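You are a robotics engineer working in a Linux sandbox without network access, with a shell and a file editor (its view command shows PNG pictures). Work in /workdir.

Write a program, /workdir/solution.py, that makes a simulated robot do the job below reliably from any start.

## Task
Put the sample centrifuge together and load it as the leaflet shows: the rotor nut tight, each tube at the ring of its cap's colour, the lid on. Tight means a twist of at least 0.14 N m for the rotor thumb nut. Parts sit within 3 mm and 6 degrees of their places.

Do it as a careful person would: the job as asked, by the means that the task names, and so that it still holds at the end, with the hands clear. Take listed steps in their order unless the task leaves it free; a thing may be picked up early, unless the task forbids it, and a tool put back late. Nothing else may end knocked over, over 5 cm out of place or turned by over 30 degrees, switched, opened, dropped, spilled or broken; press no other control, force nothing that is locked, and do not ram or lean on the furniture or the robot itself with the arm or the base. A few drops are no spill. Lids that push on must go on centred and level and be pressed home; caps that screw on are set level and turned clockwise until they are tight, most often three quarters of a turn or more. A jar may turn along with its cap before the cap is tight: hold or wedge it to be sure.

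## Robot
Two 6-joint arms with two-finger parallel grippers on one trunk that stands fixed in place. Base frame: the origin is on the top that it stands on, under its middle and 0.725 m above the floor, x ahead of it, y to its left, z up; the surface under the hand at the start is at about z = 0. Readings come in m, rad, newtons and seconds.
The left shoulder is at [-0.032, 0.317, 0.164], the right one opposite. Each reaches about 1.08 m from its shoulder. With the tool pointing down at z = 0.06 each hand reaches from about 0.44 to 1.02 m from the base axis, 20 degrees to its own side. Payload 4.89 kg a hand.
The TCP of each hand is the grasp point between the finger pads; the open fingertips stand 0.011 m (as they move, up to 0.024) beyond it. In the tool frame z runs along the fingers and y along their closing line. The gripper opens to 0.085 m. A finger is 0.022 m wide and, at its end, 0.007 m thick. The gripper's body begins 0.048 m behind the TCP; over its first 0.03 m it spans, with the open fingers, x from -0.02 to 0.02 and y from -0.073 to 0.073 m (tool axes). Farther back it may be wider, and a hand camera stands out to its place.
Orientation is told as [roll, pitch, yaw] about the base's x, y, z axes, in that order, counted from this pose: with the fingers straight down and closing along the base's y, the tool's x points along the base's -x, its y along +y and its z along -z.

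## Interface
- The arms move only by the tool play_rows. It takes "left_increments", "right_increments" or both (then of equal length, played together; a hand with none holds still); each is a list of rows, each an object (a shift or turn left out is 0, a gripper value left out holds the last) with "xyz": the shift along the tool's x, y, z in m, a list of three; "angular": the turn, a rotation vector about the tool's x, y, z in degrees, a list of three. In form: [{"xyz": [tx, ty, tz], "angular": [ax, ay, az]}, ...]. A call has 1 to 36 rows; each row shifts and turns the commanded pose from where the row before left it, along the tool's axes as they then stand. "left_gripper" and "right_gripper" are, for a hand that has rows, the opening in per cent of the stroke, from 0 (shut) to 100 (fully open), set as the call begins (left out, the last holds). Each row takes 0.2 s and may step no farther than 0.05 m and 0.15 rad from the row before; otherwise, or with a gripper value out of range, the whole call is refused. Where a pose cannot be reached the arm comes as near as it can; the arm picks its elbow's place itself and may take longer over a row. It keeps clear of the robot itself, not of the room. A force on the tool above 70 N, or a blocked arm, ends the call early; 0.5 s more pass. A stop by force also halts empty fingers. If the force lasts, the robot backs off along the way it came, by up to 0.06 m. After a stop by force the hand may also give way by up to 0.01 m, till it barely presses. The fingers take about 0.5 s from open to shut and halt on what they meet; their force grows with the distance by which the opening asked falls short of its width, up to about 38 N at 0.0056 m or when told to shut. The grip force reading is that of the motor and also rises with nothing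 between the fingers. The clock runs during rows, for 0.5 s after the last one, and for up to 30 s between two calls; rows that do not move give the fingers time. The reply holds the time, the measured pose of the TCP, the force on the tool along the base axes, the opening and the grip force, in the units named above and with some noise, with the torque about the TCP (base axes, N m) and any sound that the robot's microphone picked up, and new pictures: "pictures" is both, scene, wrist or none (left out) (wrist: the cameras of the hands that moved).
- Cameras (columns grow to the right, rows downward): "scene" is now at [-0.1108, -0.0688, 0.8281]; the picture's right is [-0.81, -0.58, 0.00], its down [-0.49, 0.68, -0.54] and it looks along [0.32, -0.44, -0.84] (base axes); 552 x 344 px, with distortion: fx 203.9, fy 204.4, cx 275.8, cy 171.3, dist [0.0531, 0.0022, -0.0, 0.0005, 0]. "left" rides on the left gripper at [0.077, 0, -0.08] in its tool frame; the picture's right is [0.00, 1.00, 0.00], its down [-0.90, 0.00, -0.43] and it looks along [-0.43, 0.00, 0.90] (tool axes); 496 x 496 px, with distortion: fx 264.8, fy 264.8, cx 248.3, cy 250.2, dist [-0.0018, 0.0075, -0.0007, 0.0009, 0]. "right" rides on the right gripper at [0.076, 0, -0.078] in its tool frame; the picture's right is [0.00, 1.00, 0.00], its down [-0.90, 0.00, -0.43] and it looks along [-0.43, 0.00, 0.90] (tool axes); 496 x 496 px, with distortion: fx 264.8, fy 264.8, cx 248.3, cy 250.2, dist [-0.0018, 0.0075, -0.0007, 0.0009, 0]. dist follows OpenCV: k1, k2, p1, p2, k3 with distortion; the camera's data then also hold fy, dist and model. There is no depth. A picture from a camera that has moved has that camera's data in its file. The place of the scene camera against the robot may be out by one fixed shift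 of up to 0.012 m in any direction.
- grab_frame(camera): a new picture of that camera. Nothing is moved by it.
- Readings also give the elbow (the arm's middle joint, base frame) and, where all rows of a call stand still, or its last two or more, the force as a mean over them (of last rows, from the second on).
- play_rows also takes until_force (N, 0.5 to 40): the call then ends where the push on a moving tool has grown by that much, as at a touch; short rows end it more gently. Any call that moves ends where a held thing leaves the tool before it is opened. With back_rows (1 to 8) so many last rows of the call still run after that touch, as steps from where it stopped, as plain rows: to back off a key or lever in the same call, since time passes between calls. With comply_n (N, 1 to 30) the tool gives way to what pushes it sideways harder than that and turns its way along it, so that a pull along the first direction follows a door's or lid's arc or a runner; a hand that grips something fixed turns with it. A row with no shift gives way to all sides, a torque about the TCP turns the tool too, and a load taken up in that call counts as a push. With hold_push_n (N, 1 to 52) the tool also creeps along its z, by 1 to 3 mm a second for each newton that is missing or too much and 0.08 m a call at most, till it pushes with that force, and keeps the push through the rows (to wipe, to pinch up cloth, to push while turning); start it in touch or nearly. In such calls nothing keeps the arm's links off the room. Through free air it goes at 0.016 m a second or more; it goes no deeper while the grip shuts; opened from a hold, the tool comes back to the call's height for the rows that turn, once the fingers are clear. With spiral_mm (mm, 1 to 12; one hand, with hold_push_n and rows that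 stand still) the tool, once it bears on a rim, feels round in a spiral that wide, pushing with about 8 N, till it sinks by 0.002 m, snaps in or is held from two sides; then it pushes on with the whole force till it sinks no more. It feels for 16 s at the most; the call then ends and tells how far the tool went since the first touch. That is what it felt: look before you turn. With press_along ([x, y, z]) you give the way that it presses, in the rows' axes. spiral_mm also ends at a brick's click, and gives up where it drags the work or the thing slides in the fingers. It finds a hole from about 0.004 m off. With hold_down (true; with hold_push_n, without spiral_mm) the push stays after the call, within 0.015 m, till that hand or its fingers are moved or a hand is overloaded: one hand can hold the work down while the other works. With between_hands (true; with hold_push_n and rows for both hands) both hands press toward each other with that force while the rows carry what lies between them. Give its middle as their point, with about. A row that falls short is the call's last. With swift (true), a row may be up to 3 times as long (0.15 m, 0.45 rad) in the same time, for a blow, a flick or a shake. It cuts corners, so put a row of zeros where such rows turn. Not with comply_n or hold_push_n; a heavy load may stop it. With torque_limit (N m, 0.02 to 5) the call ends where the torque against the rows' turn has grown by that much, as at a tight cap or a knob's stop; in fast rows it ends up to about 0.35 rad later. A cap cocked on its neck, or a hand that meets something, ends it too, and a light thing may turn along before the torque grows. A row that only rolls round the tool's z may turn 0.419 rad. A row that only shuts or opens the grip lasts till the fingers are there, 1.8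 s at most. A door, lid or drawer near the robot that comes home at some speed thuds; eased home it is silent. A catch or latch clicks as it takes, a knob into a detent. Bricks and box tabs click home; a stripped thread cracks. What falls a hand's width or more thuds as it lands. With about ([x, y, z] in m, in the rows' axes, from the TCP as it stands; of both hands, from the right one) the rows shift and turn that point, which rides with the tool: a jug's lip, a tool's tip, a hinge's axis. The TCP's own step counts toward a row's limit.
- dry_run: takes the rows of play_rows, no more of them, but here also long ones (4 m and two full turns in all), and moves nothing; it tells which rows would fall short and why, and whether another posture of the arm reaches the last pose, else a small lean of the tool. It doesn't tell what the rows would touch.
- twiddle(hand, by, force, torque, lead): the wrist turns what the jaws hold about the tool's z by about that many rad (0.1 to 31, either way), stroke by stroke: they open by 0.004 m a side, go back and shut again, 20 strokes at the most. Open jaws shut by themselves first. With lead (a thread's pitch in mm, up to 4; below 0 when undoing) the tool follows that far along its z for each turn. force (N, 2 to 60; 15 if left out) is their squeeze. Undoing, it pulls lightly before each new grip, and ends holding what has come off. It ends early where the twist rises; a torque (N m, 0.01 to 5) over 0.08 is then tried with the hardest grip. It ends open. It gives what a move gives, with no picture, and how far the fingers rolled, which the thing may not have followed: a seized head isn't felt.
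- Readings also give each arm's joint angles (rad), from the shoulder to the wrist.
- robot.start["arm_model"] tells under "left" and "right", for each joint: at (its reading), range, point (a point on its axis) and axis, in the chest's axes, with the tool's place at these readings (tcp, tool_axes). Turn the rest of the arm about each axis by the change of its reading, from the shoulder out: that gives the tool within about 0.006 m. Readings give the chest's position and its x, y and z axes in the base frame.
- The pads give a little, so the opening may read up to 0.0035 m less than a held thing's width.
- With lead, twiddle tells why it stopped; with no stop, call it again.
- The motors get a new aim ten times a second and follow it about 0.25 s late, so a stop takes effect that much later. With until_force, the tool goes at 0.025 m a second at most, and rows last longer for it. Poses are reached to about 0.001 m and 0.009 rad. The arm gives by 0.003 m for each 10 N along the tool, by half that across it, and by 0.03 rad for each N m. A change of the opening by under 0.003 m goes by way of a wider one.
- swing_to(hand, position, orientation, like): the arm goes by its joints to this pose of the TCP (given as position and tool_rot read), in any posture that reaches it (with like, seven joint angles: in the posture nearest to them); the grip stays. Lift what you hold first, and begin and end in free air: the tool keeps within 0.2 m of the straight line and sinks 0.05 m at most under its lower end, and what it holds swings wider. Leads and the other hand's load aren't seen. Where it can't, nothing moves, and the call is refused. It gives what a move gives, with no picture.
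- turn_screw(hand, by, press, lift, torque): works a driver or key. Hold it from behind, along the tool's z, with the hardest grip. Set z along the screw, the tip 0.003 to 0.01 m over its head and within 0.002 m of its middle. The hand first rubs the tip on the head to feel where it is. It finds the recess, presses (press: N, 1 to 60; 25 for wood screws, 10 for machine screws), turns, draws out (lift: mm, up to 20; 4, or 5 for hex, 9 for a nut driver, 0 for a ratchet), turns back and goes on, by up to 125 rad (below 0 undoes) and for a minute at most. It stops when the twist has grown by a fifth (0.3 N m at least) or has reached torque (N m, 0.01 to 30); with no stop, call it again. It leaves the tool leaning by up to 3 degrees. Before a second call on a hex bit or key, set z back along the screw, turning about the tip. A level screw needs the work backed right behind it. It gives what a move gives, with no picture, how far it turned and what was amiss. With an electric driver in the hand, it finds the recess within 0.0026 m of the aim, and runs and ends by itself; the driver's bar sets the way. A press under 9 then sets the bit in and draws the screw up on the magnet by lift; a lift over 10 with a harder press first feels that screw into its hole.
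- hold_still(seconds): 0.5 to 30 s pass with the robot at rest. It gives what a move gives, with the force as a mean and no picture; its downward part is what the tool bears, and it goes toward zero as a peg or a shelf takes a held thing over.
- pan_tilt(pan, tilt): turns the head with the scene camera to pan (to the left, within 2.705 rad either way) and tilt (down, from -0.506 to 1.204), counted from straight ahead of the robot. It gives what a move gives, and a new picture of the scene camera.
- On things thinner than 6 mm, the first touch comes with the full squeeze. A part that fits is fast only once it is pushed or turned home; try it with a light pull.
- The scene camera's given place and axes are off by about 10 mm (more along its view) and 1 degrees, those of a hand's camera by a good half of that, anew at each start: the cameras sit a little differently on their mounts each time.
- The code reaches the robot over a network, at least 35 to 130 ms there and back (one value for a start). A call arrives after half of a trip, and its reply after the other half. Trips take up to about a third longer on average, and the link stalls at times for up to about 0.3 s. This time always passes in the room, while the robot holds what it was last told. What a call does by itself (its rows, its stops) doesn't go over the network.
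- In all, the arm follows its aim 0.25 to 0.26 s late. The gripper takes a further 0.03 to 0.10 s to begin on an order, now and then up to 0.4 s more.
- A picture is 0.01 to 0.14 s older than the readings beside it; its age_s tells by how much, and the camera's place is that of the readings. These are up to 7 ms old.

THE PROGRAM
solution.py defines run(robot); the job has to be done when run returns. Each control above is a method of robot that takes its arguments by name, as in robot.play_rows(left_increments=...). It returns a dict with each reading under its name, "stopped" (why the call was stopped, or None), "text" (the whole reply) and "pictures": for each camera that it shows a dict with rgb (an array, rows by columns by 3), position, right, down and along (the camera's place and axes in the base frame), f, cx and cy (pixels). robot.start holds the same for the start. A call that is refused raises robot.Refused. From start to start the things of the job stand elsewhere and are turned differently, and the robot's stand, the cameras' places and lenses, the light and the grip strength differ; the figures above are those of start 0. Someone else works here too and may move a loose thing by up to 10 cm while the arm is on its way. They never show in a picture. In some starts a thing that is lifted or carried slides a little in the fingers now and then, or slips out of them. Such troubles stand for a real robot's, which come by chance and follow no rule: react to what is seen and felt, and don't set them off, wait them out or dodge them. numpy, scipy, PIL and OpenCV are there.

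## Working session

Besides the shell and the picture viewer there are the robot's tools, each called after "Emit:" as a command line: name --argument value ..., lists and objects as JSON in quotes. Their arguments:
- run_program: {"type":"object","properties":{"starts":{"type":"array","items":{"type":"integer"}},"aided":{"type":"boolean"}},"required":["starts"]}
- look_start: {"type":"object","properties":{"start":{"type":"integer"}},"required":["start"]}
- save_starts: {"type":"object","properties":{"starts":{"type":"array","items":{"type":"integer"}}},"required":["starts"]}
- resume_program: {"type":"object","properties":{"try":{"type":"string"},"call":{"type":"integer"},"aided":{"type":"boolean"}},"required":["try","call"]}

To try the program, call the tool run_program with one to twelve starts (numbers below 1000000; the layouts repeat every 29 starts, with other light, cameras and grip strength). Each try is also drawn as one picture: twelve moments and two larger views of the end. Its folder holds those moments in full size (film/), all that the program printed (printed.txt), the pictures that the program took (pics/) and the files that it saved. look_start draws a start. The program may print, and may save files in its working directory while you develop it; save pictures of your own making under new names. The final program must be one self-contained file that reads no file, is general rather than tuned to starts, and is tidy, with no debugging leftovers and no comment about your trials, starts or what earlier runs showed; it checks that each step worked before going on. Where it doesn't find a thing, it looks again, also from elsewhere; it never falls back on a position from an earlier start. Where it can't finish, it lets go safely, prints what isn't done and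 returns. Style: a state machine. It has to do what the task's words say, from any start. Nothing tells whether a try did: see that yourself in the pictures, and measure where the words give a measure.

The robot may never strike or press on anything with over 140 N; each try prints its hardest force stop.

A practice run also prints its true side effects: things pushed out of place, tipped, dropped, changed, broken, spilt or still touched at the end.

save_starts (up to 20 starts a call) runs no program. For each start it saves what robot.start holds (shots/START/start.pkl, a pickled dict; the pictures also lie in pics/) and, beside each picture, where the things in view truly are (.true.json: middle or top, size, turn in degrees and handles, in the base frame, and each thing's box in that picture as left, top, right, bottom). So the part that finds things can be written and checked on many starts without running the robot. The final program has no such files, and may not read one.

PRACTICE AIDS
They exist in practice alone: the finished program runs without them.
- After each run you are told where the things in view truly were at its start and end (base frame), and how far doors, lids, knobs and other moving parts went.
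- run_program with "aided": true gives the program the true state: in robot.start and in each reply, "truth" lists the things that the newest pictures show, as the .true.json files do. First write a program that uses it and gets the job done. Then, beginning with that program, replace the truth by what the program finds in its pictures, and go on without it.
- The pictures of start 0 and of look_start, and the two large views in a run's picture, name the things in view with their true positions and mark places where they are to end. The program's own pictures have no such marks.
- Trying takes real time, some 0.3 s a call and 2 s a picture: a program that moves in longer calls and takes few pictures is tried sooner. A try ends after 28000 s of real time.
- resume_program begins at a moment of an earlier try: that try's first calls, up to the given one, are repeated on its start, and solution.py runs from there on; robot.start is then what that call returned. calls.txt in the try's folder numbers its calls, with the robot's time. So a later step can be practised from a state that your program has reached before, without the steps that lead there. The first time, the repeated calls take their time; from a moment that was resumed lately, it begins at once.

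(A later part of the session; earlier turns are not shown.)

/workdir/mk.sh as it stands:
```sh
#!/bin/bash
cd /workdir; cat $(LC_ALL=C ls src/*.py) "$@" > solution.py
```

View /workdir/runs/044_start122/film.png

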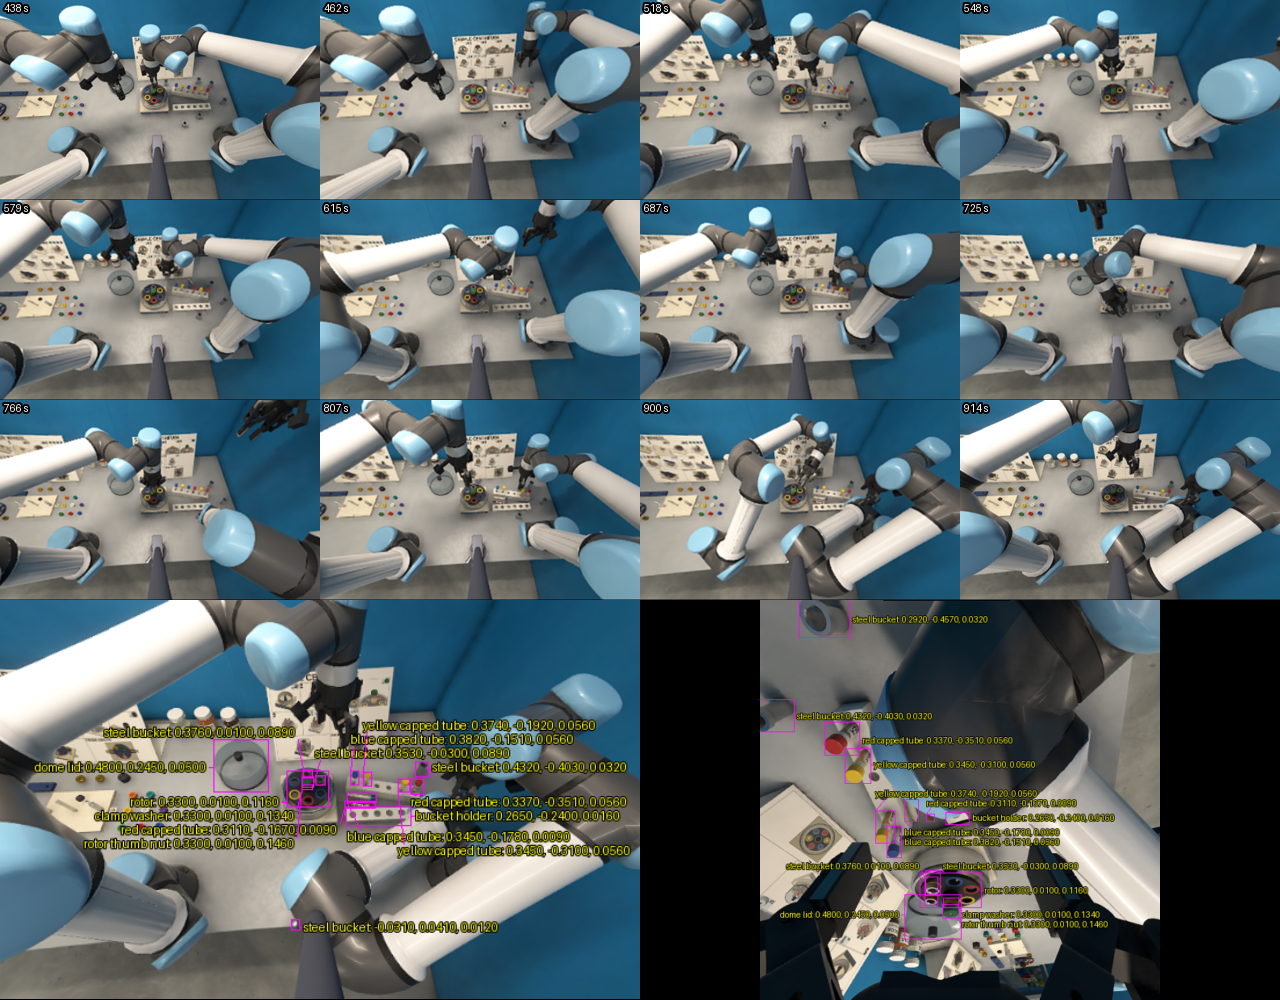

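```bash
cd /workdir; cut -c1-230 runs/044_start122/log.txt
```

```text
LOCATE [bucket 3] #0 t=0 cpu=2
  wall -0.5350866721486736 base [0.3304 0.0101 0.    ] 1.5908319727057894 [('bucket', 'x', 0.431, -0.403, 1.03), ('bucket', 'x', 0.292, -0.457, 1.02), ('bucket', 'x', 0.196, -0.272, 1.02), ('tube', 'yellow', 0.388, -0.183, 1.98), 
CHOOSE [bucket 3] #0 t=0 cpu=2
  plan 19.35 left [ 0.4457 -0.1401]  -2.1 0.0 False
APPROACH [bucket 3] #0 t=0 cpu=3
    #2 l 15 {'left_gripper': 44.705882352941174} p[ 0.4566 -0.1211  0.0979] r[ 0.    -0.002 -2.098] w0.0379 F[-0.4, -0.5, 0.3] e[0.4 1.  0.8] 
  spot ([0.5159, -0.0468, 0.0108], [54.3, 66.2, 0.0], np.float64(0.87))
CHOOSE [bucket 3] #2 t=836 cpu=6
  plan 17.36 right [ 0.4905 -0.0282]  2.51 0.0 False
APPROACH [bucket 3] #2 t=836 cpu=6
  TROUBLE no way for the right arm
RECOVER [bucket 3] #2 t=836 cpu=6
CHOOSE [bucket 3] #2 t=836 cpu=6
  plan 20.5 left [ 0.4905 -0.0282]  -0.63 0.26 False
APPROACH [bucket 3] #2 t=836 cpu=7
    #4 l 20 {'left_gripper': 44.705882352941174} p[ 0.4742 -0.0157  0.0981] r[ 0.     0.258 -0.63 ] w0.0379 F[0.5, 0.3, -0.2] e[0.4 0.2 0.6] 
  spot ([0.5159, -0.0468, 0.0108], [0.0, -0.1, 0.0], np.float64(0.69))
GRIP [bucket 3] #4 t=845 cpu=10
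    #5 l 14 {'until_force': 5} p[ 0.4726 -0.0145  0.0344] r[ 0.     0.26  -0.635] w0.0379 F[-0.6, -0.6, -0.1] e[-1.   1.5  0.4] 
    #6 l 3 {'until_force': 5} p[ 0.4748 -0.016   0.0278] r[ 0.     0.26  -0.635] w0.0379 F[-0.9, -0.1, -0.2] e[-0.1  1.1  0.6] 
    #7 l 4 {'left_gripper': 0.0} p[ 0.4748 -0.016   0.0278] r[ 0.     0.26  -0.635] w0.0272 F[0.0, 0.1, -0.1] e[-0.1  1.1  0.6] 
    #8 l 6  p[ 0.4737 -0.0147  0.0984] r[ 0.     0.26  -0.635] w0.0272 F[0.8, -0.5, -1.1] e[-0.3  1.1  0.9] 
SET_DOWN [bucket 3] #8 t=856 cpu=10
    #10 l 26  p[ 0.4795 -0.1095  0.097 ] r[0.003 0.261 1.575] w0.0272 F[0.2, 0.2, -0.8] e[-0.4  1.9  0. ] 
  in_hand bucket d [-0.3 -0.1  0. ] turn [-0.001  0.007  0.004] match 0.67
    #11 l 2  p[ 0.4794 -0.1105  0.0779] r[0.002 0.255 1.574] w0.0272 F[-0.3, -0.1, -0.6] e[-0.2  1.3 -0. ] 
    #12 l 19 {'until_force': 3} p[ 0.4797 -0.1109  0.0279] r[0.004 0.253 1.574] w0.0272 F[-0.1, -0.1, 0.4] e[0.1 0.9 2.4] stopped in row 19 (left hand): the force on the tool changed by as much as was asked; the commanded pose now
    #13 l 3 {'left_gripper': 56.47058823529411} p[ 0.4797 -0.1109  0.0278] r[0.004 0.253 1.574] w0.0479 F[0.4, -0.2, 0.2] e[ 0.   0.  -0.1] 
    #14 l 5  p[ 0.4802 -0.1107  0.0969] r[0.004 0.253 1.574] w0.0479 F[0.3, 0.0, 0.1] e[ 0.5  0.2 -0.9] 
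CHOOSE [bucket 3] #14 t=872 cpu=11
  plan 11.0 right [ 0.4798 -0.0906]  1.57 -0.35 False
APPROACH [bucket 3] #14 t=872 cpu=12
  TROUBLE no way for the right arm
RECOVER [bucket 3] #14 t=872 cpu=12
CHOOSE [bucket 3] #14 t=872 cpu=12
  plan 15.14 left [ 0.4798 -0.0906]  1.57 -0.44 True
APPROACH [bucket 3] #14 t=872 cpu=14
    #16 l 11 {'left_gripper': 44.705882352941174} p[ 0.4791 -0.1215  0.0974] r[-0.005 -0.436  1.567] w0.0378 F[-0.2, 0.5, -0.3] e[-0.6  0.  -0.5] 
  spot ([0.4777, -0.06, 0.0108], [-2.2, -0.9, 0.0], np.float64(0.79))
GRIP [bucket 3] #16 t=877 cpu=16
    #17 l 14 {'until_force': 5} p[ 0.4774 -0.1222  0.0351] r[-0.004 -0.438  1.55 ] w0.0378 F[0.2, 0.6, 0.5] e[ 0.4  0.2 -0.3] 
    #18 l 3 {'until_force': 5} p[ 0.4763 -0.1224  0.0283] r[-0.004 -0.438  1.55 ] w0.0378 F[0.1, -0.4, 0.1] e[0.2 0.2 0. ] 
    #19 l 4 {'left_gripper': 0.0} p[ 0.4763 -0.1224  0.0284] r[-0.004 -0.438  1.55 ] w0.0279 F[0.3, 0.4, 0.3] e[0.2 0.2 0.1] 
    #20 l 6  p[ 0.4767 -0.1221  0.0981] r[-0.004 -0.438  1.55 ] w0.0279 F[0.4, -1.0, -0.9] e[0.2 0.3 0.2] 
CARRY [bucket 3] #20 t=888 cpu=16
    #22 l 36  p[ 0.3646 -0.0388  0.2535] r[ 0.005  1.073 -0.7  ] w0.0279 F[-0.4, 0.1, -0.8] e[0.5 1.3 0.2] 
  in_hand bucket d [-0.4 -0.   0.4] turn [ 0.001 -0.001  0.002] match 0.95
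FIT [bucket 3] #22 t=896 cpu=17
    #23 l 14 {'until_force': 6} p[ 0.3641 -0.0395  0.1912] r[ 0.005  1.074 -0.698] w0.0279 F[0.5, -0.4, 0.6] e[-0.1  0.6  0.3] 
    #24 l 2 {'until_force': 6} p[ 0.3631 -0.0408  0.1873] r[ 0.005  1.074 -0.698] w0.0279 F[-0.1, -1.2, -0.3] e[-1.  -0.3  0.4] 
    #25 l 2 {'until_force': 6} p[ 0.364  -0.0396  0.183 ] r[ 0.005  1.074 -0.698] w0.0279 F[-0.6, -0.3, -0.3] e[-0.8  0.2  0.1] 
    #26 l 18 {'until_force': 7} p[ 0.3638 -0.0395  0.133 ] r[ 0.005  1.074 -0.698] w0.0279 F[0.1, 0.1, -0.8] e[-1.   0.3 -0.3] 
    #27 l 3 {'left_gripper': 47.05882352941176} p[ 0.3638 -0.0395  0.1328] r[-0.007  1.08  -0.709] w0.0403 F[0.2, 0.2, -0.1] e[-1.   0.3 -0.5] 
    #28 l 5  p[ 0.3628 -0.0391  0.2074] r[-0.007  1.079 -0.709] w0.0403 F[-0.3, 0.0, -0.3] e[-1.   0.4 -0.4] 
CHECK [bucket 3] #28 t=909 cpu=17
    #29 l 2 {'left_gripper': 99.99999999999999} p[ 0.3629 -0.0391  0.2073] r[-0.007  1.08  -0.709] w0.0853 F[-0.2, -0.8, -0.7] e[-0.9  0.4 -0.5] 
  home True bucket d [ 0.7 -0.2  0. ] z 0.058 match 0.75 shown 1.00
FINISH [] #29 t=910 cpu=17
    #31 l 14  p[ 0.3342 -0.056   0.3595] r[ 0.003  0.003 -1.047] w0.0853 F[0.3, -0.1, 0.1] e[-0.8  0.3 -0.5] 
END 31 913.8
```

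```bash
cd /workdir; ./mk.sh dev/log.py; python3 -c "import ast;ast.parse(open('solution.py').read())"
```

```text
(no output)
```

Emit:
run_program --starts '[200,201,202,203,204,205,206,207,208,209,210,211]'

```text
start 200: the program ran to its end; ended at 1461 s after 415 calls; force stops 0; side effects: none; picture: runs/045_start200/film.png
truly, at the start (base frame, m): rotor middle [0.174, 0.214, 0.013], turned -3.0 degrees; clamp washer middle [0.18, 0.341, 0.005], turned 130.0 degrees; steel bucket middle [0.133, -0.2, 0.032], turned 29.0 degrees; red capped tube middle [0.293, -0.275, 0.056], turned -88.0 degrees; steel bucket middle [0.387, -0.226, 0.032], turned 65.0 degrees; blue capped tube middle [0.289, -0.152, 0.056], turned -88.0 degrees; steel bucket middle [0.091, -0.257, 0.032], turned -23.0 degrees; yellow capped tube middle [0.29, -0.193, 0.056], turned -88.0 degrees; steel bucket middle [0.383, -0.287, 0.032], turned 174.0 degrees; red capped tube middle [0.296, -0.357, 0.056], turned -88.0 degrees; steel bucket middle [0.41, -0.412, 0.032], turned 58.0 degrees; blue capped tube middle [0.292, -0.234, 0.056], turned -88.0 degrees; steel bucket middle [0.425, -0.098, 0.032], turned -92.0 degrees; yellow capped tube middle [0.295, -0.316, 0.056], turned -88.0 degrees; dome lid middle [0.453, 0.299, 0.05], turned -173.0 degrees; rotor thumb nut middle [0.286, 0.291, 0.008], turned 83.0 degrees
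truly, at the end (base frame, m): rotor middle [0.28, 0.01, 0.116], turned -90.0 degrees; clamp washer middle [0.28, 0.01, 0.134], turned -116.0 degrees; steel bucket middle [0.234, 0.01, 0.09], turned -72.0 degrees; red capped tube middle [0.235, 0.01, 0.112], turned 179.0 degrees; steel bucket middle [0.257, 0.05, 0.09], turned 137.0 degrees; blue capped tube middle [0.257, -0.029, 0.112], turned -152.0 degrees; steel bucket middle [0.303, 0.05, 0.09], turned 77.0 degrees; yellow capped tube middle [0.304, -0.03, 0.112], turned -57.0 degrees; steel bucket middle [0.304, -0.031, 0.09], turned 119.0 degrees; red capped tube middle [0.327, 0.01, 0.112], turned -12.0 degrees; steel bucket middle [0.257, -0.03, 0.09], turned -167.0 degrees; blue capped tube middle [0.303, 0.05, 0.112], turned 35.0 degrees; steel bucket middle [0.327, 0.01, 0.09], turned -108.0 degrees; yellow capped tube middle [0.257, 0.05, 0.112], turned 38.0 degrees; dome lid middle [0.28, 0.009, 0.145], turned 144.0 degrees; rotor thumb nut middle [0.28, 0.01, 0.146], turned 24.0 degrees
#191 stopped in row 7 (left hand): the held thing left the tool; the commanded pose is now the measured one
carry: the left arm did not arrive: stopped in row 7 (left hand): the held thing left the tool; the commanded pose is now the measured one
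set_down: the bucket is no longer in the fingers
Done: the centrifuge is loaded and shut.
calls 415 time 1461.3 pics 81 cpu 229

start 201: the program ran to its end; ended at 1045 s after 325 calls; force stops 0; side effects: none; picture: runs/045_start201/film.png
truly, at the start (base frame, m): rotor middle [0.23, -0.32, 0.013], turned 67.0 degrees; clamp washer middle [0.107, -0.291, 0.005], turned 26.0 degrees; steel bucket middle [0.143, -0.584, 0.032], turned 135.0 degrees; red capped tube middle [0.356, -0.854, 0.056], turned -102.0 degrees; steel bucket middle [0.127, -0.759, 0.032], turned -180.0 degrees; blue capped tube middle [0.382, -0.734, 0.056], turned -102.0 degrees; steel bucket middle [0.144, -0.848, 0.032], turned -3.0 degrees; yellow capped tube middle [0.373, -0.774, 0.056], turned -102.0 degrees; steel bucket middle [0.173, -0.637, 0.032], turned 78.0 degrees; red capped tube middle [0.338, -0.934, 0.056], turned -102.0 degrees; steel bucket middle [0.198, -0.759, 0.032], turned 115.0 degrees; blue capped tube middle [0.364, -0.814, 0.056], turned -102.0 degrees; yellow capped tube middle [0.347, -0.894, 0.056], turned -102.0 degrees; dome lid middle [0.441, -0.279, 0.05], turned 167.0 degrees; rotor thumb nut middle [0.236, -0.193, 0.008], turned 67.0 degrees; rice jar middle [0.68, -0.06, 0.048], turned -104.0 degrees
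truly, at the end (base frame, m): rotor middle [0.33, -0.54, 0.116], turned -91.0 degrees; clamp washer middle [0.33, -0.54, 0.134], turned 40.0 degrees; steel bucket middle [0.354, -0.5, 0.09], turned -149.0 degrees; red capped tube middle [0.377, -0.54, 0.112], turned -3.0 degrees; steel bucket middle [0.377, -0.54, 0.09], turned -58.0 degrees; blue capped tube middle [0.354, -0.5, 0.112], turned 16.0 degrees; steel bucket middle [0.284, -0.539, 0.09], turned -89.0 degrees; yellow capped tube middle [0.353, -0.58, 0.112], turned -70.0 degrees; steel bucket middle [0.307, -0.58, 0.09], turned -13.0 degrees; red capped tube middle [0.284, -0.539, 0.112], turned 169.0 degrees; steel bucket middle [0.307, -0.499, 0.09], turned -63.0 degrees; blue capped tube middle [0.307, -0.58, 0.112], turned -156.0 degrees; steel bucket middle [0.353, -0.58, 0.09], turned 46.0 degrees; yellow capped tube middle [0.307, -0.499, 0.112], turned 71.0 degrees; dome lid middle [0.33, -0.54, 0.145], turned 118.0 degrees; rotor thumb nut middle [0.33, -0.54, 0.146], turned 18.0 degrees
Done: the centrifuge is loaded and shut.
calls 325 time 1044.5 pics 71 cpu 146

start 202: the program did not end by itself; ended at 602 s after 214 calls; force stops 0; side effects: none; picture: runs/045_start202/film.png
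truly, at the start (base frame, m): rotor middle [0.17, 0.167, 0.013], turned 114.0 degrees; clamp washer middle [0.157, 0.372, 0.005], turned 126.0 degrees; steel bucket middle [0.436, -0.439, 0.032], turned 147.0 degrees; red capped tube middle [0.344, -0.305, 0.056], turned -97.0 degrees; steel bucket middle [0.151, -0.044, 0.032], turned 21.0 degrees; blue capped tube middle [0.359, -0.183, 0.056], turned -97.0 degrees; steel bucket middle [0.195, -0.166, 0.032], turned 32.0 degrees; yellow capped tube middle [0.354, -0.223, 0.056], turned -97.0 degrees; steel bucket middle [0.167, -0.102, 0.032], turned 146.0 degrees; red capped tube middle [0.333, -0.386, 0.056], turned -97.0 degrees; steel bucket middle [0.181, -0.233, 0.032], turned 32.0 degrees; blue capped tube middle [0.349, -0.264, 0.056], turned -97.0 degrees; steel bucket middle [0.235, -0.45, 0.032], turned 55.0 degrees; yellow capped tube middle [0.339, -0.345, 0.056], turned -97.0 degrees; dome lid middle [0.484, 0.179, 0.05], turned -97.0 degrees; rotor thumb nut middle [0.485, 0.328, 0.008], turned 127.0 degrees
truly, at the end (base frame, m): rotor middle [0.33, -0.039, 0.116], turned 89.0 degrees; steel bucket middle [0.436, -0.439, 0.032], turned 147.0 degrees; red capped tube middle [0.344, -0.305, 0.056], turned -97.0 degrees; steel bucket middle [0.151, -0.044, 0.032], turned 21.0 degrees; blue capped tube middle [0.359, -0.183, 0.056], turned -97.0 degrees; steel bucket middle [0.195, -0.166, 0.032], turned 32.0 degrees; yellow capped tube middle [0.354, -0.223, 0.056], turned -97.0 degrees; steel bucket middle [0.167, -0.102, 0.032], turned 146.0 degrees; red capped tube middle [0.333, -0.386, 0.056], turned -97.0 degrees; steel bucket middle [0.181, -0.233, 0.032], turned 32.0 degrees; blue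 capped tube middle [0.349, -0.264, 0.056], turned -97.0 degrees; steel bucket middle [0.235, -0.45, 0.032], turned 55.0 degrees; yellow capped tube middle [0.339, -0.345, 0.056], turned -97.0 degrees; dome lid middle [0.484, 0.179, 0.05], turned -97.0 degrees; rotor thumb nut middle [0.485, 0.328, 0.008], turned 127.0 degrees; wheel knob middle [0.46, 0.61, 0.01], turned 90.0 degrees
grip: the washer was not between the fingers
grip: the washer was not between the fingers

start 203: the program ran to its end; ended at 1091 s after 336 calls; force stops 0; side effects: none; picture: runs/045_start203/film.png
truly, at the start (base frame, m): rotor middle [0.22, -0.323, 0.013], turned -83.0 degrees; clamp washer middle [0.101, -0.301, 0.005], turned 31.0 degrees; steel bucket middle [0.29, -0.809, 0.032], turned -92.0 degrees; red capped tube middle [0.405, -0.816, 0.056], turned -90.0 degrees; steel bucket middle [0.184, -0.562, 0.032], turned 45.0 degrees; blue capped tube middle [0.406, -0.693, 0.056], turned -90.0 degrees; steel bucket middle [0.479, -0.751, 0.032], turned -99.0 degrees; yellow capped tube middle [0.406, -0.734, 0.056], turned -90.0 degrees; steel bucket middle [0.089, -0.834, 0.032], turned -161.0 degrees; red capped tube middle [0.405, -0.898, 0.056], turned -90.0 degrees; steel bucket middle [0.195, -0.863, 0.032], turned 123.0 degrees; blue capped tube middle [0.405, -0.775, 0.056], turned -90.0 degrees; steel bucket middle [0.159, -0.647, 0.032], turned -174.0 degrees; yellow capped tube middle [0.405, -0.857, 0.056], turned -90.0 degrees; dome lid middle [0.498, -0.213, 0.05], turned 35.0 degrees; rotor thumb nut middle [0.235, -0.125, 0.008], turned -56.0 degrees
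truly, at the end (base frame, m): rotor middle [0.33, -0.54, 0.116], turned 88.0 degrees; clamp washer middle [0.33, -0.54, 0.134], turned 56.0 degrees; steel bucket middle [0.284, -0.539, 0.09], turned 163.0 degrees; red capped tube middle [0.285, -0.538, 0.112], turned 166.0 degrees; steel bucket middle [0.305, -0.579, 0.09], turned -46.0 degrees; blue capped tube middle [0.306, -0.579, 0.112], turned -174.0 degrees; steel bucket middle [0.355, -0.501, 0.09], turned -12.0 degrees; yellow capped tube middle [0.308, -0.498, 0.112], turned 94.0 degrees; steel bucket middle [0.308, -0.498, 0.09], turned -104.0 degrees; red capped tube middle [0.376, -0.541, 0.112], turned -9.0 degrees; steel bucket middle [0.376, -0.542, 0.09], turned -149.0 degrees; blue capped tube middle [0.355, -0.501, 0.112], turned 29.0 degrees; steel bucket middle [0.352, -0.581, 0.09], turned -137.0 degrees; yellow capped tube middle [0.351, -0.581, 0.112], turned -86.0 degrees; dome lid middle [0.331, -0.541, 0.145], turned -21.0 degrees; rotor thumb nut middle [0.33, -0.54, 0.146], turned -116.0 degrees
grip: the nut was not between the fingers
#106 moved nut [ 52. -84.   0.]
Done: the centrifuge is loaded and shut.
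calls 336 time 1090.6 pics 73 cpu 146

start 204: the program ran to its end; ended at 209 s after 668 calls; force stops 0; side effects: none; picture: runs/045_start204/film.png
truly, at the start (base frame, m): rotor middle [0.16, -0.209, 0.013], turned 88.0 degrees; clamp washer middle [0.179, -0.346, 0.005], turned 96.0 degrees; steel bucket middle [0.359, -0.851, 0.032], turned 49.0 degrees; red capped tube middle [0.356, -0.705, 0.056], turned -105.0 degrees; steel bucket middle [0.143, -0.533, 0.032], turned -82.0 degrees; blue capped tube middle [0.387, -0.586, 0.056], turned -105.0 degrees; steel bucket middle [0.165, -0.85, 0.032], turned 26.0 degrees; yellow capped tube middle [0.377, -0.625, 0.056], turned -105.0 degrees; steel bucket middle [0.466, -0.688, 0.032], turned -84.0 degrees; red capped tube middle [0.336, -0.784, 0.056], turned -105.0 degrees; steel bucket middle [0.485, -0.583, 0.032], turned 53.0 degrees; blue capped tube middle [0.367, -0.665, 0.056], turned -105.0 degrees; steel bucket middle [0.486, -0.801, 0.032], turned -141.0 degrees; yellow capped tube middle [0.346, -0.744, 0.056], turned -105.0 degrees; dome lid middle [0.438, -0.203, 0.05], turned -89.0 degrees; rotor thumb nut middle [0.284, -0.085, 0.008], turned -1.0 degrees
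truly, at the end (base frame, m): rotor middle [0.16, -0.209, 0.013], turned 88.0 degrees; clamp washer middle [0.179, -0.346, 0.005], turned 96.0 degrees; steel bucket middle [0.359, -0.851, 0.032], turned 49.0 degrees; red capped tube middle [0.357, -0.702, 0.056], turned -93.0 degrees; steel bucket middle [0.143, -0.533, 0.032], turned -82.0 degrees; blue capped tube middle [0.388, -0.583, 0.056], turned -105.0 degrees; steel bucket middle [0.165, -0.85, 0.032], turned 26.0 degrees; yellow capped tube middle [0.377, -0.623, 0.056], turned -105.0 degrees; steel bucket middle [0.466, -0.688, 0.032], turned -84.0 degrees; red capped tube middle [0.336, -0.782, 0.056], turned -105.0 degrees; steel bucket middle [0.485, -0.583, 0.032], turned 53.0 degrees; blue capped tube middle [0.367, -0.663, 0.056], turned -105.0 degrees; steel bucket middle [0.486, -0.801, 0.032], turned -141.0 degrees; yellow capped tube middle [0.348, -0.74, 0.056], turned -106.0 degrees; dome lid middle [0.438, -0.203, 0.05], turned -89.0 degrees; rotor thumb nut middle [0.284, -0.085, 0.008], turned -1.0 degrees
ot arrive: stopped in row 2 (right hand): the arm was blocked (upper arm on something outside); the commanded pose is now the measured one
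#394 the right upper arm leant on something, up to 35 N | hardest press of base, trunk or arm so far: 69 N | stopped in row 2 (right hand): the a
locate: the right arm did not arrive: stopped in row 2 (right hand): the arm was blocked (upper arm on something outside); the commanded pose is now the measured one
#451 the right upper arm leant on something, up to 33 N | hardest press of base, trunk or arm so far: 69 N | stopped in row 2 (right hand): the a
locate: the right arm did not arrive: stopped in row 2 (right hand): the arm was blocked (upper arm on something outside); the commanded pose is now the measured one
#508 the right upper arm leant on something, up to 158 N | hardest press of base, trunk or arm so far: 116 N | stopped in row 2 (right hand): the
locate: the right arm did not arrive: stopped in row 2 (right hand): the arm was blocked (upper arm on something outside); the commanded pose is now the measured one
#548 the right upper arm leant on something, up to 49 N | hardest press of base, trunk or arm so far: 116 N | stopped in row 2 (right hand): the 
locate: the right arm did not arrive: stopped in row 2 (right hand): the arm was blocked (upper arm on something outside); the commanded pose is now the measured one
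#588 the right upper arm leant on something, up to 43 N | hardest press of base, trunk or arm so far: 116 N | stopped in row 2 (right hand): the 
locate: the right arm did not arrive: stopped in row 2 (right hand): the arm was blocked (upper arm on something outside); the commanded pose is now the measured one
#628 the right upper arm leant on something, up to 40 N | hardest press of base, trunk or arm so far: 116 N | stopped in row 2 (right hand): the 
locate: the right arm did not arrive: stopped in row 2 (right hand): the arm was blocked (upper arm on something outside); the commanded pose is now the measured one
#668 the right upper arm leant on something, up to 43 N | hardest press of base, trunk or arm so far: 116 N | stopped in row 2 (right hand): the 
locate: the right arm did not arrive: stopped in row 2 (right hand): the arm was blocked (upper arm on something outside); the commanded pose is now the measured one
Not done: rotor, washer, nut, bucket 1, bucket 2, bucket 3, bucket 4, bucket 5, bucket 6, tube 1, tube 2, tube 3, tube 4, tube 5, tube 6, lid
calls 668 time 208.8 pics 5 cpu 63

start 205: the program ran to its end; ended at 1726 s after 470 calls; force stops 0; side effects: none; picture: runs/045_start205/film.png
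truly, at the start (base frame, m): rotor middle [0.288, 0.197, 0.013], turned -65.0 degrees; clamp washer middle [0.073, 0.195, 0.005], turned -7.0 degrees; steel bucket middle [0.078, -0.307, 0.032], turned 171.0 degrees; red capped tube middle [0.351, -0.329, 0.056], turned -80.0 degrees; steel bucket middle [0.46, -0.414, 0.032], turned 77.0 degrees; blue capped tube middle [0.331, -0.208, 0.056], turned -80.0 degrees; steel bucket middle [0.297, -0.529, 0.032], turned -165.0 degrees; yellow capped tube middle [0.338, -0.249, 0.056], turned -80.0 degrees; steel bucket middle [0.432, -0.204, 0.032], turned 124.0 degrees; red capped tube middle [0.365, -0.41, 0.056], turned -80.0 degrees; blue capped tube middle [0.345, -0.289, 0.056], turned -80.0 degrees; steel bucket middle [0.11, -0.061, 0.032], turned -90.0 degrees; yellow capped tube middle [0.358, -0.37, 0.056], turned -80.0 degrees; dome lid middle [0.512, 0.222, 0.05], turned -90.0 degrees; rotor thumb nut middle [0.213, 0.38, 0.008], turned 34.0 degrees; centrifuge leaflet middle [0.581, -0.164, 0.133], turned -89.0 degrees
truly, at the end (base frame, m): rotor middle [0.33, -0.04, 0.116], turned -93.0 degrees; clamp washer middle [0.331, -0.04, 0.134], turned -41.0 degrees; steel bucket middle [0.356, -0.001, 0.09], turned 168.0 degrees; red capped tube middle [0.377, -0.044, 0.112], turned -11.0 degrees; steel bucket middle [0.377, -0.043, 0.09], turned 87.0 degrees; blue capped tube middle [0.305, -0.079, 0.112], turned -151.0 degrees; steel bucket middle [0.309, 0.002, 0.09], turned 8.0 degrees; yellow capped tube middle [0.351, -0.081, 0.112], turned -71.0 degrees; steel bucket middle [0.284, -0.037, 0.09], turned -76.0 degrees; red capped tube middle [0.284, -0.037, 0.112], turned 169.0 degrees; steel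 bucket middle [0.351, -0.082, 0.09], turned -18.0 degrees; blue capped tube middle [0.356, -0.002, 0.112], turned -18.0 degrees; steel bucket middle [0.305, -0.079, 0.09], turned -122.0 degrees; yellow capped tube middle [0.309, 0.001, 0.112], turned 56.0 degrees; dome lid middle [0.33, -0.041, 0.145], turned -126.0 degrees; rotor thumb nut middle [0.33, -0.04, 0.146], turned 172.0 degrees
#75 moved rotor [-53.   7.   0.]
#79 moved rotor [-16.   3.   0.]
#234 heard: thud | stopped in row 20 (right hand): the held thing left the tool; the commanded pose is now the measured one
carry: the right arm did not arrive: stopped in row 20 (right hand): the held thing left the tool; the commanded pose is now the measured one
#265 stopped in row 31 (left hand): the held thing left the tool; the commanded pose is now the measured one
set_down: the left arm did not arrive: stopped in row 31 (left hand): the held thing left the tool; the commanded pose is now the measured one
Done: the centrifuge is loaded and shut.
calls 470 time 1726.1 pics 99 cpu 317

start 206: the program ran to its end; ended at 3316 s after 612 calls; force stops 0; side effects: none; picture: runs/045_start206/film.png
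truly, at the start (base frame, m): rotor middle [0.175, 0.233, 0.013], turned -85.0 degrees; steel bucket middle [0.089, -0.001, 0.032], turned -105.0 degrees; red capped tube middle [0.293, -0.253, 0.056], turned -84.0 degrees; steel bucket middle [0.366, -0.235, 0.032], turned 133.0 degrees; blue capped tube middle [0.279, -0.131, 0.056], turned -84.0 degrees; steel bucket middle [0.203, -0.298, 0.032], turned -150.0 degrees; yellow capped tube middle [0.284, -0.172, 0.056], turned -84.0 degrees; steel bucket middle [0.198, -0.178, 0.032], turned 34.0 degrees; red capped tube middle [0.302, -0.335, 0.056], turned -84.0 degrees; steel bucket middle [0.406, -0.366, 0.032], turned 103.0 degrees; blue capped tube middle [0.288, -0.212, 0.056], turned -84.0 degrees; steel bucket middle [0.221, -0.395, 0.032], turned 163.0 degrees; yellow capped tube middle [0.297, -0.294, 0.056], turned -84.0 degrees; dome lid middle [0.388, 0.266, 0.05], turned -93.0 degrees; rotor thumb nut middle [0.173, 0.366, 0.008], turned 41.0 degrees; centrifuge leaflet middle [0.524, -0.1, 0.133], turned -90.0 degrees
truly, at the end (base frame, m): rotor middle [0.23, 0.01, 0.116], turned -93.0 degrees; clamp washer middle [0.23, 0.01, 0.134], turned 96.0 degrees; steel bucket middle [0.255, 0.049, 0.09], turned 165.0 degrees; red capped tube middle [0.293, -0.253, 0.056], turned -84.0 degrees; steel bucket middle [0.183, 0.012, 0.09], turned -64.0 degrees; blue capped tube middle [0.279, -0.131, 0.056], turned -84.0 degrees; steel bucket middle [0.251, -0.032, 0.09], turned -148.0 degrees; yellow capped tube middle [0.284, -0.172, 0.056], turned -84.0 degrees; steel bucket middle [0.277, 0.006, 0.09], turned 93.0 degrees; red capped tube middle [0.302, -0.335, 0.056], turned -84.0 degrees; steel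 bucket middle [0.406, -0.366, 0.032], turned 103.0 degrees; blue capped tube middle [0.288, -0.212, 0.056], turned -84.0 degrees; steel bucket middle [0.208, 0.051, 0.09], turned -146.0 degrees; yellow capped tube middle [0.297, -0.294, 0.056], turned -84.0 degrees; dome lid middle [0.388, 0.266, 0.05], turned -93.0 degrees; rotor thumb nut middle [0.23, 0.01, 0.146], turned -101.0 degrees
#132 slid nut [ 0.6 -0.1 -1.9] -0.164 0.87
grip: the fingers met something on their way to the bucket
Not done: bucket 6, tube 1, tube 2, tube 3, tube 4, tube 5, tube 6, lid
calls 612 time 3315.9 pics 197 cpu 1176

start 207: the program ran to its end; ended at 1388 s after 366 calls; force stops 0; side effects: none; picture: runs/045_start207/film.png
truly, at the start (base frame, m): rotor middle [0.144, -0.268, 0.013], turned 3.0 degrees; clamp washer middle [0.267, -0.112, 0.005], turned -145.0 degrees; steel bucket middle [0.508, -0.854, 0.032], turned -57.0 degrees; red capped tube middle [0.376, -0.723, 0.056], turned -89.0 degrees; steel bucket middle [0.357, -0.894, 0.032], turned 67.0 degrees; blue capped tube middle [0.373, -0.6, 0.056], turned -89.0 degrees; steel bucket middle [0.314, -0.743, 0.032], turned 0.0 degrees; yellow capped tube middle [0.374, -0.641, 0.056], turned -89.0 degrees; steel bucket middle [0.161, -0.68, 0.032], turned 2.0 degrees; red capped tube middle [0.378, -0.805, 0.056], turned -89.0 degrees; steel bucket middle [0.297, -0.876, 0.032], turned 92.0 degrees; blue capped tube middle [0.375, -0.682, 0.056], turned -89.0 degrees; steel bucket middle [0.088, -0.763, 0.032], turned -105.0 degrees; yellow capped tube middle [0.377, -0.764, 0.056], turned -89.0 degrees; dome lid middle [0.481, -0.166, 0.05], turned 104.0 degrees; rotor thumb nut middle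 [0.296, -0.03, 0.008], turned 173.0 degrees
truly, at the end (base frame, m): rotor middle [0.33, -0.44, 0.116], turned -92.0 degrees; clamp washer middle [0.33, -0.44, 0.134], turned 125.0 degrees; steel bucket middle [0.309, -0.399, 0.09], turned 104.0 degrees; red capped tube middle [0.376, -0.442, 0.112], turned -1.0 degrees; steel bucket middle [0.376, -0.442, 0.09], turned 142.0 degrees; blue capped tube middle [0.356, -0.4, 0.112], turned 14.0 degrees; steel bucket middle [0.355, -0.4, 0.09], turned 159.0 degrees; yellow capped tube middle [0.353, -0.48, 0.112], turned -71.0 degrees; steel bucket middle [0.353, -0.481, 0.09], turned -60.0 degrees; red capped tube middle [0.285, -0.439, 0.112], turned -32.0 degrees; steel bucket middle [0.284, -0.439, 0.09], turned 120.0 degrees; blue capped tube middle [0.307, -0.48, 0.112], turned 4.0 degrees; steel bucket middle [0.306, -0.48, 0.09], turned 152.0 degrees; yellow capped tube middle [0.309, -0.4, 0.112], turned 91.0 degrees; dome lid middle [0.33, -0.441, 0.145], turned 58.0 degrees; rotor thumb nut middle [0.33, -0.44, 0.146], turned 115.0 degrees
grip: the rotor was not between the fingers
#56 moved rotor [ 4. 56.  0.]
#64 slid rotor [ 0.1 -0.   0.1] -0.008 0.98
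#157 stopped in row 6 (right hand): the held thing left the tool; the commanded pose is now the measured one
grip: the bucket did not come up
grip: the bucket did not come up
grip: the fingers met something on their way to the bucket
Done: the centrifuge is loaded and shut.
calls 366 time 1388.3 pics 85 cpu 220

start 208: the program ran to its end; ended at 1145 s after 334 calls; force stops 0; side effects: none; picture: runs/045_start208/film.png
truly, at the start (base frame, m): rotor middle [0.05, 0.146, 0.013], turned 7.0 degrees; clamp washer middle [0.235, 0.227, 0.005], turned 133.0 degrees; steel bucket middle [0.412, -0.025, 0.032], turned -56.0 degrees; red capped tube middle [0.315, -0.26, 0.056], turned -90.0 degrees; steel bucket middle [0.408, -0.309, 0.032], turned 78.0 degrees; blue capped tube middle [0.315, -0.137, 0.056], turned -90.0 degrees; yellow capped tube middle [0.315, -0.178, 0.056], turned -90.0 degrees; steel bucket middle [0.127, -0.022, 0.032], turned -58.0 degrees; red capped tube middle [0.315, -0.342, 0.056], turned -90.0 degrees; steel bucket middle [0.138, -0.092, 0.032], turned 12.0 degrees; blue capped tube middle [0.315, -0.219, 0.056], turned -90.0 degrees; steel bucket middle [0.387, -0.233, 0.032], turned -71.0 degrees; yellow capped tube middle [0.315, -0.301, 0.056], turned -90.0 degrees; dome lid middle [0.442, 0.284, 0.05], turned -83.0 degrees; rotor thumb nut middle [0.205, 0.294, 0.008], turned -53.0 degrees; centrifuge leaflet middle [0.567, -0.13, 0.133], turned -94.0 degrees
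truly, at the end (base frame, m): rotor middle [0.28, 0.01, 0.116], turned 87.0 degrees; clamp washer middle [0.28, 0.009, 0.134], turned 117.0 degrees; steel bucket middle [0.301, -0.032, 0.09], turned 43.0 degrees; red capped tube middle [0.326, 0.008, 0.112], turned 175.0 degrees; steel bucket middle [0.326, 0.007, 0.09], turned 67.0 degrees; blue capped tube middle [0.256, -0.03, 0.112], turned 173.0 degrees; steel bucket middle [0.306, 0.049, 0.09], turned -171.0 degrees; yellow capped tube middle [0.301, -0.032, 0.112], turned -61.0 degrees; steel bucket middle [0.255, -0.03, 0.09], turned -116.0 degrees; red capped tube middle [0.234, 0.013, 0.112], turned 175.0 degrees; steel bucket middle [0.259, 0.051, 0.09], turned -133.0 degrees; blue capped tube middle [0.306, 0.049, 0.112], turned 20.0 degrees; steel bucket middle [0.234, 0.012, 0.09], turned 95.0 degrees; yellow capped tube middle [0.259, 0.05, 0.112], turned 32.0 degrees; dome lid middle [0.28, 0.009, 0.145], turned -123.0 degrees; rotor thumb nut middle [0.28, 0.01, 0.146], turned -52.0 degrees
approach: the left arm would fall short
Done: the centrifuge is loaded and shut.
calls 334 time 1145.4 pics 72 cpu 166

start 209: the program did not end by itself; ended at 942 s after 308 calls; force stops 0; side effects: spin lid is still touched; picture: runs/045_start209/film.png
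truly, at the start (base frame, m): rotor middle [0.252, 0.234, 0.013], turned -76.0 degrees; clamp washer middle [0.157, -0.083, 0.005], turned 144.0 degrees; steel bucket middle [0.292, -0.457, 0.032], turned 129.0 degrees; red capped tube middle [0.367, -0.263, 0.056], turned -104.0 degrees; steel bucket middle [0.461, -0.081, 0.032], turned 31.0 degrees; blue capped tube middle [0.398, -0.144, 0.056], turned -104.0 degrees; steel bucket middle [0.468, -0.32, 0.032], turned -143.0 degrees; yellow capped tube middle [0.388, -0.184, 0.056], turned -104.0 degrees; steel bucket middle [0.146, -0.171, 0.032], turned 117.0 degrees; red capped tube middle [0.347, -0.343, 0.056], turned -104.0 degrees; steel bucket middle [0.432, -0.403, 0.032], turned -1.0 degrees; blue capped tube middle [0.378, -0.224, 0.056], turned -104.0 degrees; steel bucket middle [0.196, -0.271, 0.032], turned -51.0 degrees; yellow capped tube middle [0.357, -0.303, 0.056], turned -104.0 degrees; dome lid middle [0.48, 0.245, 0.05], turned -90.0 degrees; rotor thumb nut middle [0.403, 0.381, 0.008], turned 129.0 degrees
truly, at the end (base frame, m): rotor middle [0.33, 0.01, 0.116], turned -91.0 degrees; clamp washer middle [0.33, 0.011, 0.134], turned -154.0 degrees; steel bucket middle [0.306, -0.03, 0.09], turned 94.0 degrees; red capped tube middle [0.284, 0.011, 0.112], turned 3.0 degrees; steel bucket middle [0.308, 0.051, 0.09], turned -11.0 degrees; blue capped tube middle [0.307, -0.03, 0.112], turned 172.0 degrees; steel bucket middle [0.284, 0.011, 0.09], turned 35.0 degrees; yellow capped tube middle [0.353, -0.031, 0.112], turned -67.0 degrees; steel bucket middle [0.377, 0.01, 0.09], turned -179.0 degrees; red capped tube middle [0.377, 0.01, 0.112], turned -165.0 degrees; steel bucket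 middle [0.354, 0.051, 0.09], turned -7.0 degrees; blue capped tube middle [0.354, 0.051, 0.112], turned -65.0 degrees; steel bucket middle [0.353, -0.031, 0.09], turned -30.0 degrees; yellow capped tube middle [0.308, 0.05, 0.112], turned 24.0 degrees; dome lid middle [0.329, 0.01, 0.243], turned -127.0 degrees; rotor thumb nut middle [0.33, 0.01, 0.146], turned 168.0 degrees

start 210: the program ran to its end; ended at 1211 s after 362 calls; force stops 0; side effects: none; picture: runs/045_start210/film.png
truly, at the start (base frame, m): rotor middle [0.214, 0.226, 0.013], turned -72.0 degrees; clamp washer middle [0.12, 0.09, 0.005], turned -113.0 degrees; steel bucket middle [0.124, -0.118, 0.032], turned -73.0 degrees; red capped tube middle [0.306, -0.267, 0.056], turned -83.0 degrees; steel bucket middle [0.42, -0.071, 0.032], turned 140.0 degrees; blue capped tube middle [0.292, -0.145, 0.056], turned -83.0 degrees; steel bucket middle [0.458, -0.425, 0.032], turned 94.0 degrees; yellow capped tube middle [0.296, -0.186, 0.056], turned -83.0 degrees; steel bucket middle [0.053, -0.144, 0.032], turned -70.0 degrees; red capped tube middle [0.316, -0.348, 0.056], turned -83.0 degrees; steel bucket middle [0.416, -0.262, 0.032], turned 174.0 degrees; blue capped tube middle [0.301, -0.226, 0.056], turned -83.0 degrees; steel bucket middle [0.402, -0.188, 0.032], turned -69.0 degrees; yellow capped tube middle [0.311, -0.308, 0.056], turned -83.0 degrees; dome lid middle [0.459, 0.257, 0.05], turned 176.0 degrees; rotor thumb nut middle [0.19, 0.362, 0.008], turned 12.0 degrees
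truly, at the end (base frame, m): rotor middle [0.28, 0.01, 0.116], turned -90.0 degrees; clamp washer middle [0.281, 0.01, 0.134], turned -138.0 degrees; steel bucket middle [0.303, -0.03, 0.09], turned -61.0 degrees; red capped tube middle [0.234, 0.01, 0.112], turned 170.0 degrees; steel bucket middle [0.258, 0.051, 0.09], turned -115.0 degrees; blue capped tube middle [0.258, -0.029, 0.112], turned -164.0 degrees; steel bucket middle [0.304, 0.051, 0.09], turned 60.0 degrees; yellow capped tube middle [0.303, -0.03, 0.112], turned -69.0 degrees; steel bucket middle [0.257, -0.03, 0.09], turned -100.0 degrees; red capped tube middle [0.326, 0.01, 0.112], turned -9.0 degrees; steel bucket middle [0.327, 0.01, 0.09], turned 167.0 degrees; blue capped tube middle [0.304, 0.051, 0.112], turned 28.0 degrees; steel bucket middle [0.234, 0.01, 0.09], turned 92.0 degrees; yellow capped tube middle [0.258, 0.051, 0.112], turned 42.0 degrees; dome lid middle [0.28, 0.01, 0.145], turned 138.0 degrees; rotor thumb nut middle [0.28, 0.01, 0.146], turned 31.0 degrees
Done: the centrifuge is loaded and shut.
calls 362 time 1210.7 pics 73 cpu 177

start 211: the program ran to its end; ended at 1130 s after 347 calls; force stops 0; side effects: none; picture: runs/045_start211/film.png
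truly, at the start (base frame, m): rotor middle [0.184, 0.225, 0.013], turned -29.0 degrees; clamp washer middle [0.331, 0.413, 0.005], turned -90.0 degrees; red capped tube middle [0.374, -0.258, 0.056], turned -86.0 degrees; steel bucket middle [0.192, 0.074, 0.032], turned -54.0 degrees; blue capped tube middle [0.364, -0.135, 0.056], turned -86.0 degrees; steel bucket middle [0.452, -0.168, 0.032], turned 150.0 degrees; yellow capped tube middle [0.367, -0.176, 0.056], turned -86.0 degrees; steel bucket middle [0.117, -0.057, 0.032], turned 44.0 degrees; red capped tube middle [0.38, -0.339, 0.056], turned -86.0 degrees; steel bucket middle [0.464, -0.226, 0.032], turned 160.0 degrees; blue capped tube middle [0.37, -0.217, 0.056], turned -86.0 degrees; steel bucket middle [0.415, -0.404, 0.032], turned 78.0 degrees; yellow capped tube middle [0.377, -0.299, 0.056], turned -86.0 degrees; dome lid middle [0.535, 0.262, 0.05], turned -90.0 degrees; rotor thumb nut middle [0.349, 0.226, 0.008], turned -136.0 degrees; centrifuge leaflet middle [0.604, -0.113, 0.133], turned -89.0 degrees
truly, at the end (base frame, m): rotor middle [0.33, 0.01, 0.116], turned -90.0 degrees; clamp washer middle [0.33, 0.01, 0.134], turned -164.0 degrees; steel bucket middle [0.307, -0.03, 0.09], turned -156.0 degrees; red capped tube middle [0.376, 0.009, 0.112], turned -172.0 degrees; steel bucket middle [0.353, -0.03, 0.09], turned -120.0 degrees; blue capped tube middle [0.307, -0.029, 0.112], turned -174.0 degrees; steel bucket middle [0.376, 0.009, 0.09], turned 84.0 degrees; yellow capped tube middle [0.352, -0.03, 0.112], turned -65.0 degrees; steel bucket middle [0.307, 0.051, 0.09], turned 126.0 degrees; red capped tube middle [0.284, 0.01, 0.112], turned 170.0 degrees; steel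 bucket middle [0.284, 0.01, 0.09], turned -32.0 degrees; blue capped tube middle [0.354, 0.05, 0.112], turned -44.0 degrees; steel bucket middle [0.353, 0.05, 0.09], turned 47.0 degrees; yellow capped tube middle [0.307, 0.051, 0.112], turned 43.0 degrees; dome lid middle [0.331, 0.01, 0.145], turned -131.0 degrees; rotor thumb nut middle [0.33, 0.01, 0.146], turned -147.0 degrees
approach: the right arm would fall short
Done: the centrifuge is loaded and shut.
calls 347 time 1129.9 pics 73 cpu 170
```

```bash
cd /workdir; for s in 202 209; do echo == $s; ls runs/045_start$s; cat runs/045_start$s/printed.txt | tail -5; tail -3 runs/045_start$s/calls.txt; tail -8 runs/045_start$s/log.txt | cut -c1-250; done; free -g; nproc; df -h /workdir | tail -1
```

```text
== 202
calls.txt
film
film.png
log.txt
pics
printed.txt
solution.py
grip: the washer was not between the fingers
grip: the washer was not between the fingers
212 591.6 s dry_run
213 599.5 s play_rows
214 601.5 s play_rows
CHOOSE [washer] #207 t=576 cpu=127
SEARCH [washer] #207 t=576 cpu=127
    #209 l 16 {'left_gripper': 99.99999999999999} p[0.4221 0.4994 0.287 ] r[-0.007  0.253 -1.567] w0.0849 F[0.3, -0.1, 0.1] e[ 2.1 -0.6 -3. ] 
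    #211 l 6 {'left_gripper': 99.99999999999999} p[0.3218 0.6003 0.288 ] r[-0.002  0.25  -1.567] w0.0849 F[-0.3, 0.5, -0.6] e[ 1.8  0.3 -2. ] 
  cands [(0.4607, 0.6896, np.False_, 1.02)]
CHOOSE [washer] #211 t=584 cpu=129
  plan 11.11 left [0.4607 0.6896]  -2.81 0.26 True
APPROACH [washer] #211 t=584 cpu=136
== 209
calls.txt
film
film.png
log.txt
pics
printed.txt
solution.py
306 936.7 s play_rows
307 937.5 s dry_run
308 941.7 s play_rows
    #300 l 12 {'left_gripper': 56.47058823529411} p[0.4786 0.2412 0.1727] r[-0.005  0.    -0.147] w0.0483 F[-0.2, -0.6, 0.1] e[ 1.2 -1.1  2.2] 
  spot ([0.4794, 0.2452, 0.0], [2.0, 2.9, 0.0], np.float64(0.81))
GRIP [lid] #300 t=921 cpu=129
    #301 l 14 {'until_force': 5} p[0.4784 0.2447 0.1088] r[-0.005  0.002 -0.138] w0.0483 F[-0.4, -0.3, -0.7] e[-0.  -1.5  2.2] 
    #302 l 3 {'until_force': 5} p[0.4796 0.2447 0.1011] r[-0.005  0.002 -0.138] w0.0483 F[-0.2, 0.2, -0.5] e[ 0.2 -1.9  1.5] 
    #303 l 4 {'left_gripper': 0.0} p[0.4796 0.2447 0.1013] r[-0.007  0.002 -0.138] w0.0278 F[0.2, -0.2, -0.6] e[ 0.2 -1.9  1.7] 
    #304 l 6  p[0.4792 0.2431 0.1732] r[-0.007  0.002 -0.138] w0.0278 F[1.0, -0.2, -1.6] e[-0.2 -2.1  2.7] 
CARRY [lid] #304 t=933 cpu=130
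               total        used        free      shared  buff/cache   available
Mem:               3           0           3           0           0           3
Swap:              0           0           0
2
/dev/vda        252G  3.8G   78G   5% /
```

```bash
cd /workdir; head -40 runs/045_start204/log.txt | cut -c1-420 | grep -v ' dry ' | head -24; head -12 runs/045_start204/printed.txt | cut -c1-250
```

```text
LOCATE [rotor] #0 t=0 cpu=2
    #18 l 31  p[0.3364 0.8957 0.3588] r[0.    0.    1.043] w0.0852 F[1.0, 0.0, 0.5] e[ 1.4 -0.6 -1.2] 
#109 the right upper arm leant on something, up to 74 N | hardest press of base, trunk or arm so far: 62 N | stopped in row 11 (right hand): the 
locate: the right arm did not arrive: stopped in row 11 (right hand): the arm was blocked (upper arm on something outside); the commanded pose is now the measured one
#166 the right upper arm leant on something, up to 74 N | hardest press of base, trunk or arm so far: 62 N | stopped in row 4 (right hand): the a
locate: the right arm did not arrive: stopped in row 4 (right hand): the arm was blocked (upper arm on something outside); the commanded pose is now the measured one
#223 the right upper arm leant on something, up to 68 N | hardest press of base, trunk or arm so far: 66 N | stopped in row 4 (right hand): the a
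locate: the right arm did not arrive: stopped in row 4 (right hand): the arm was blocked (upper arm on something outside); the commanded pose is now the measured one
#280 the right upper arm leant on something, up to 71 N | hardest press of base, trunk or arm so far: 69 N | stopped in row 3 (right hand): the a
locate: the right arm did not arrive: stopped in row 3 (right hand): the arm was blocked (upper arm on something outside); the commanded pose is now the measured one
#337 the right upper arm leant on something, up to 27 N | hardest press of base, trunk or arm so far: 69 N | stopped in row 2 (right hand): the a
locate: the right arm did not arrive: stopped in row 2 (right hand): the arm was blocked (upper arm on something outside); the commanded pose is now the measured one
#394 the right upper arm leant on something, up to 35 N | hardest press of base, trunk or arm so far: 69 N | stopped in row 2 (right hand): the a
locate: the right arm did not arrive: stopped in row 2 (right hand): the arm was blocked (upper arm on something outside); the commanded pose is now the measured one
```

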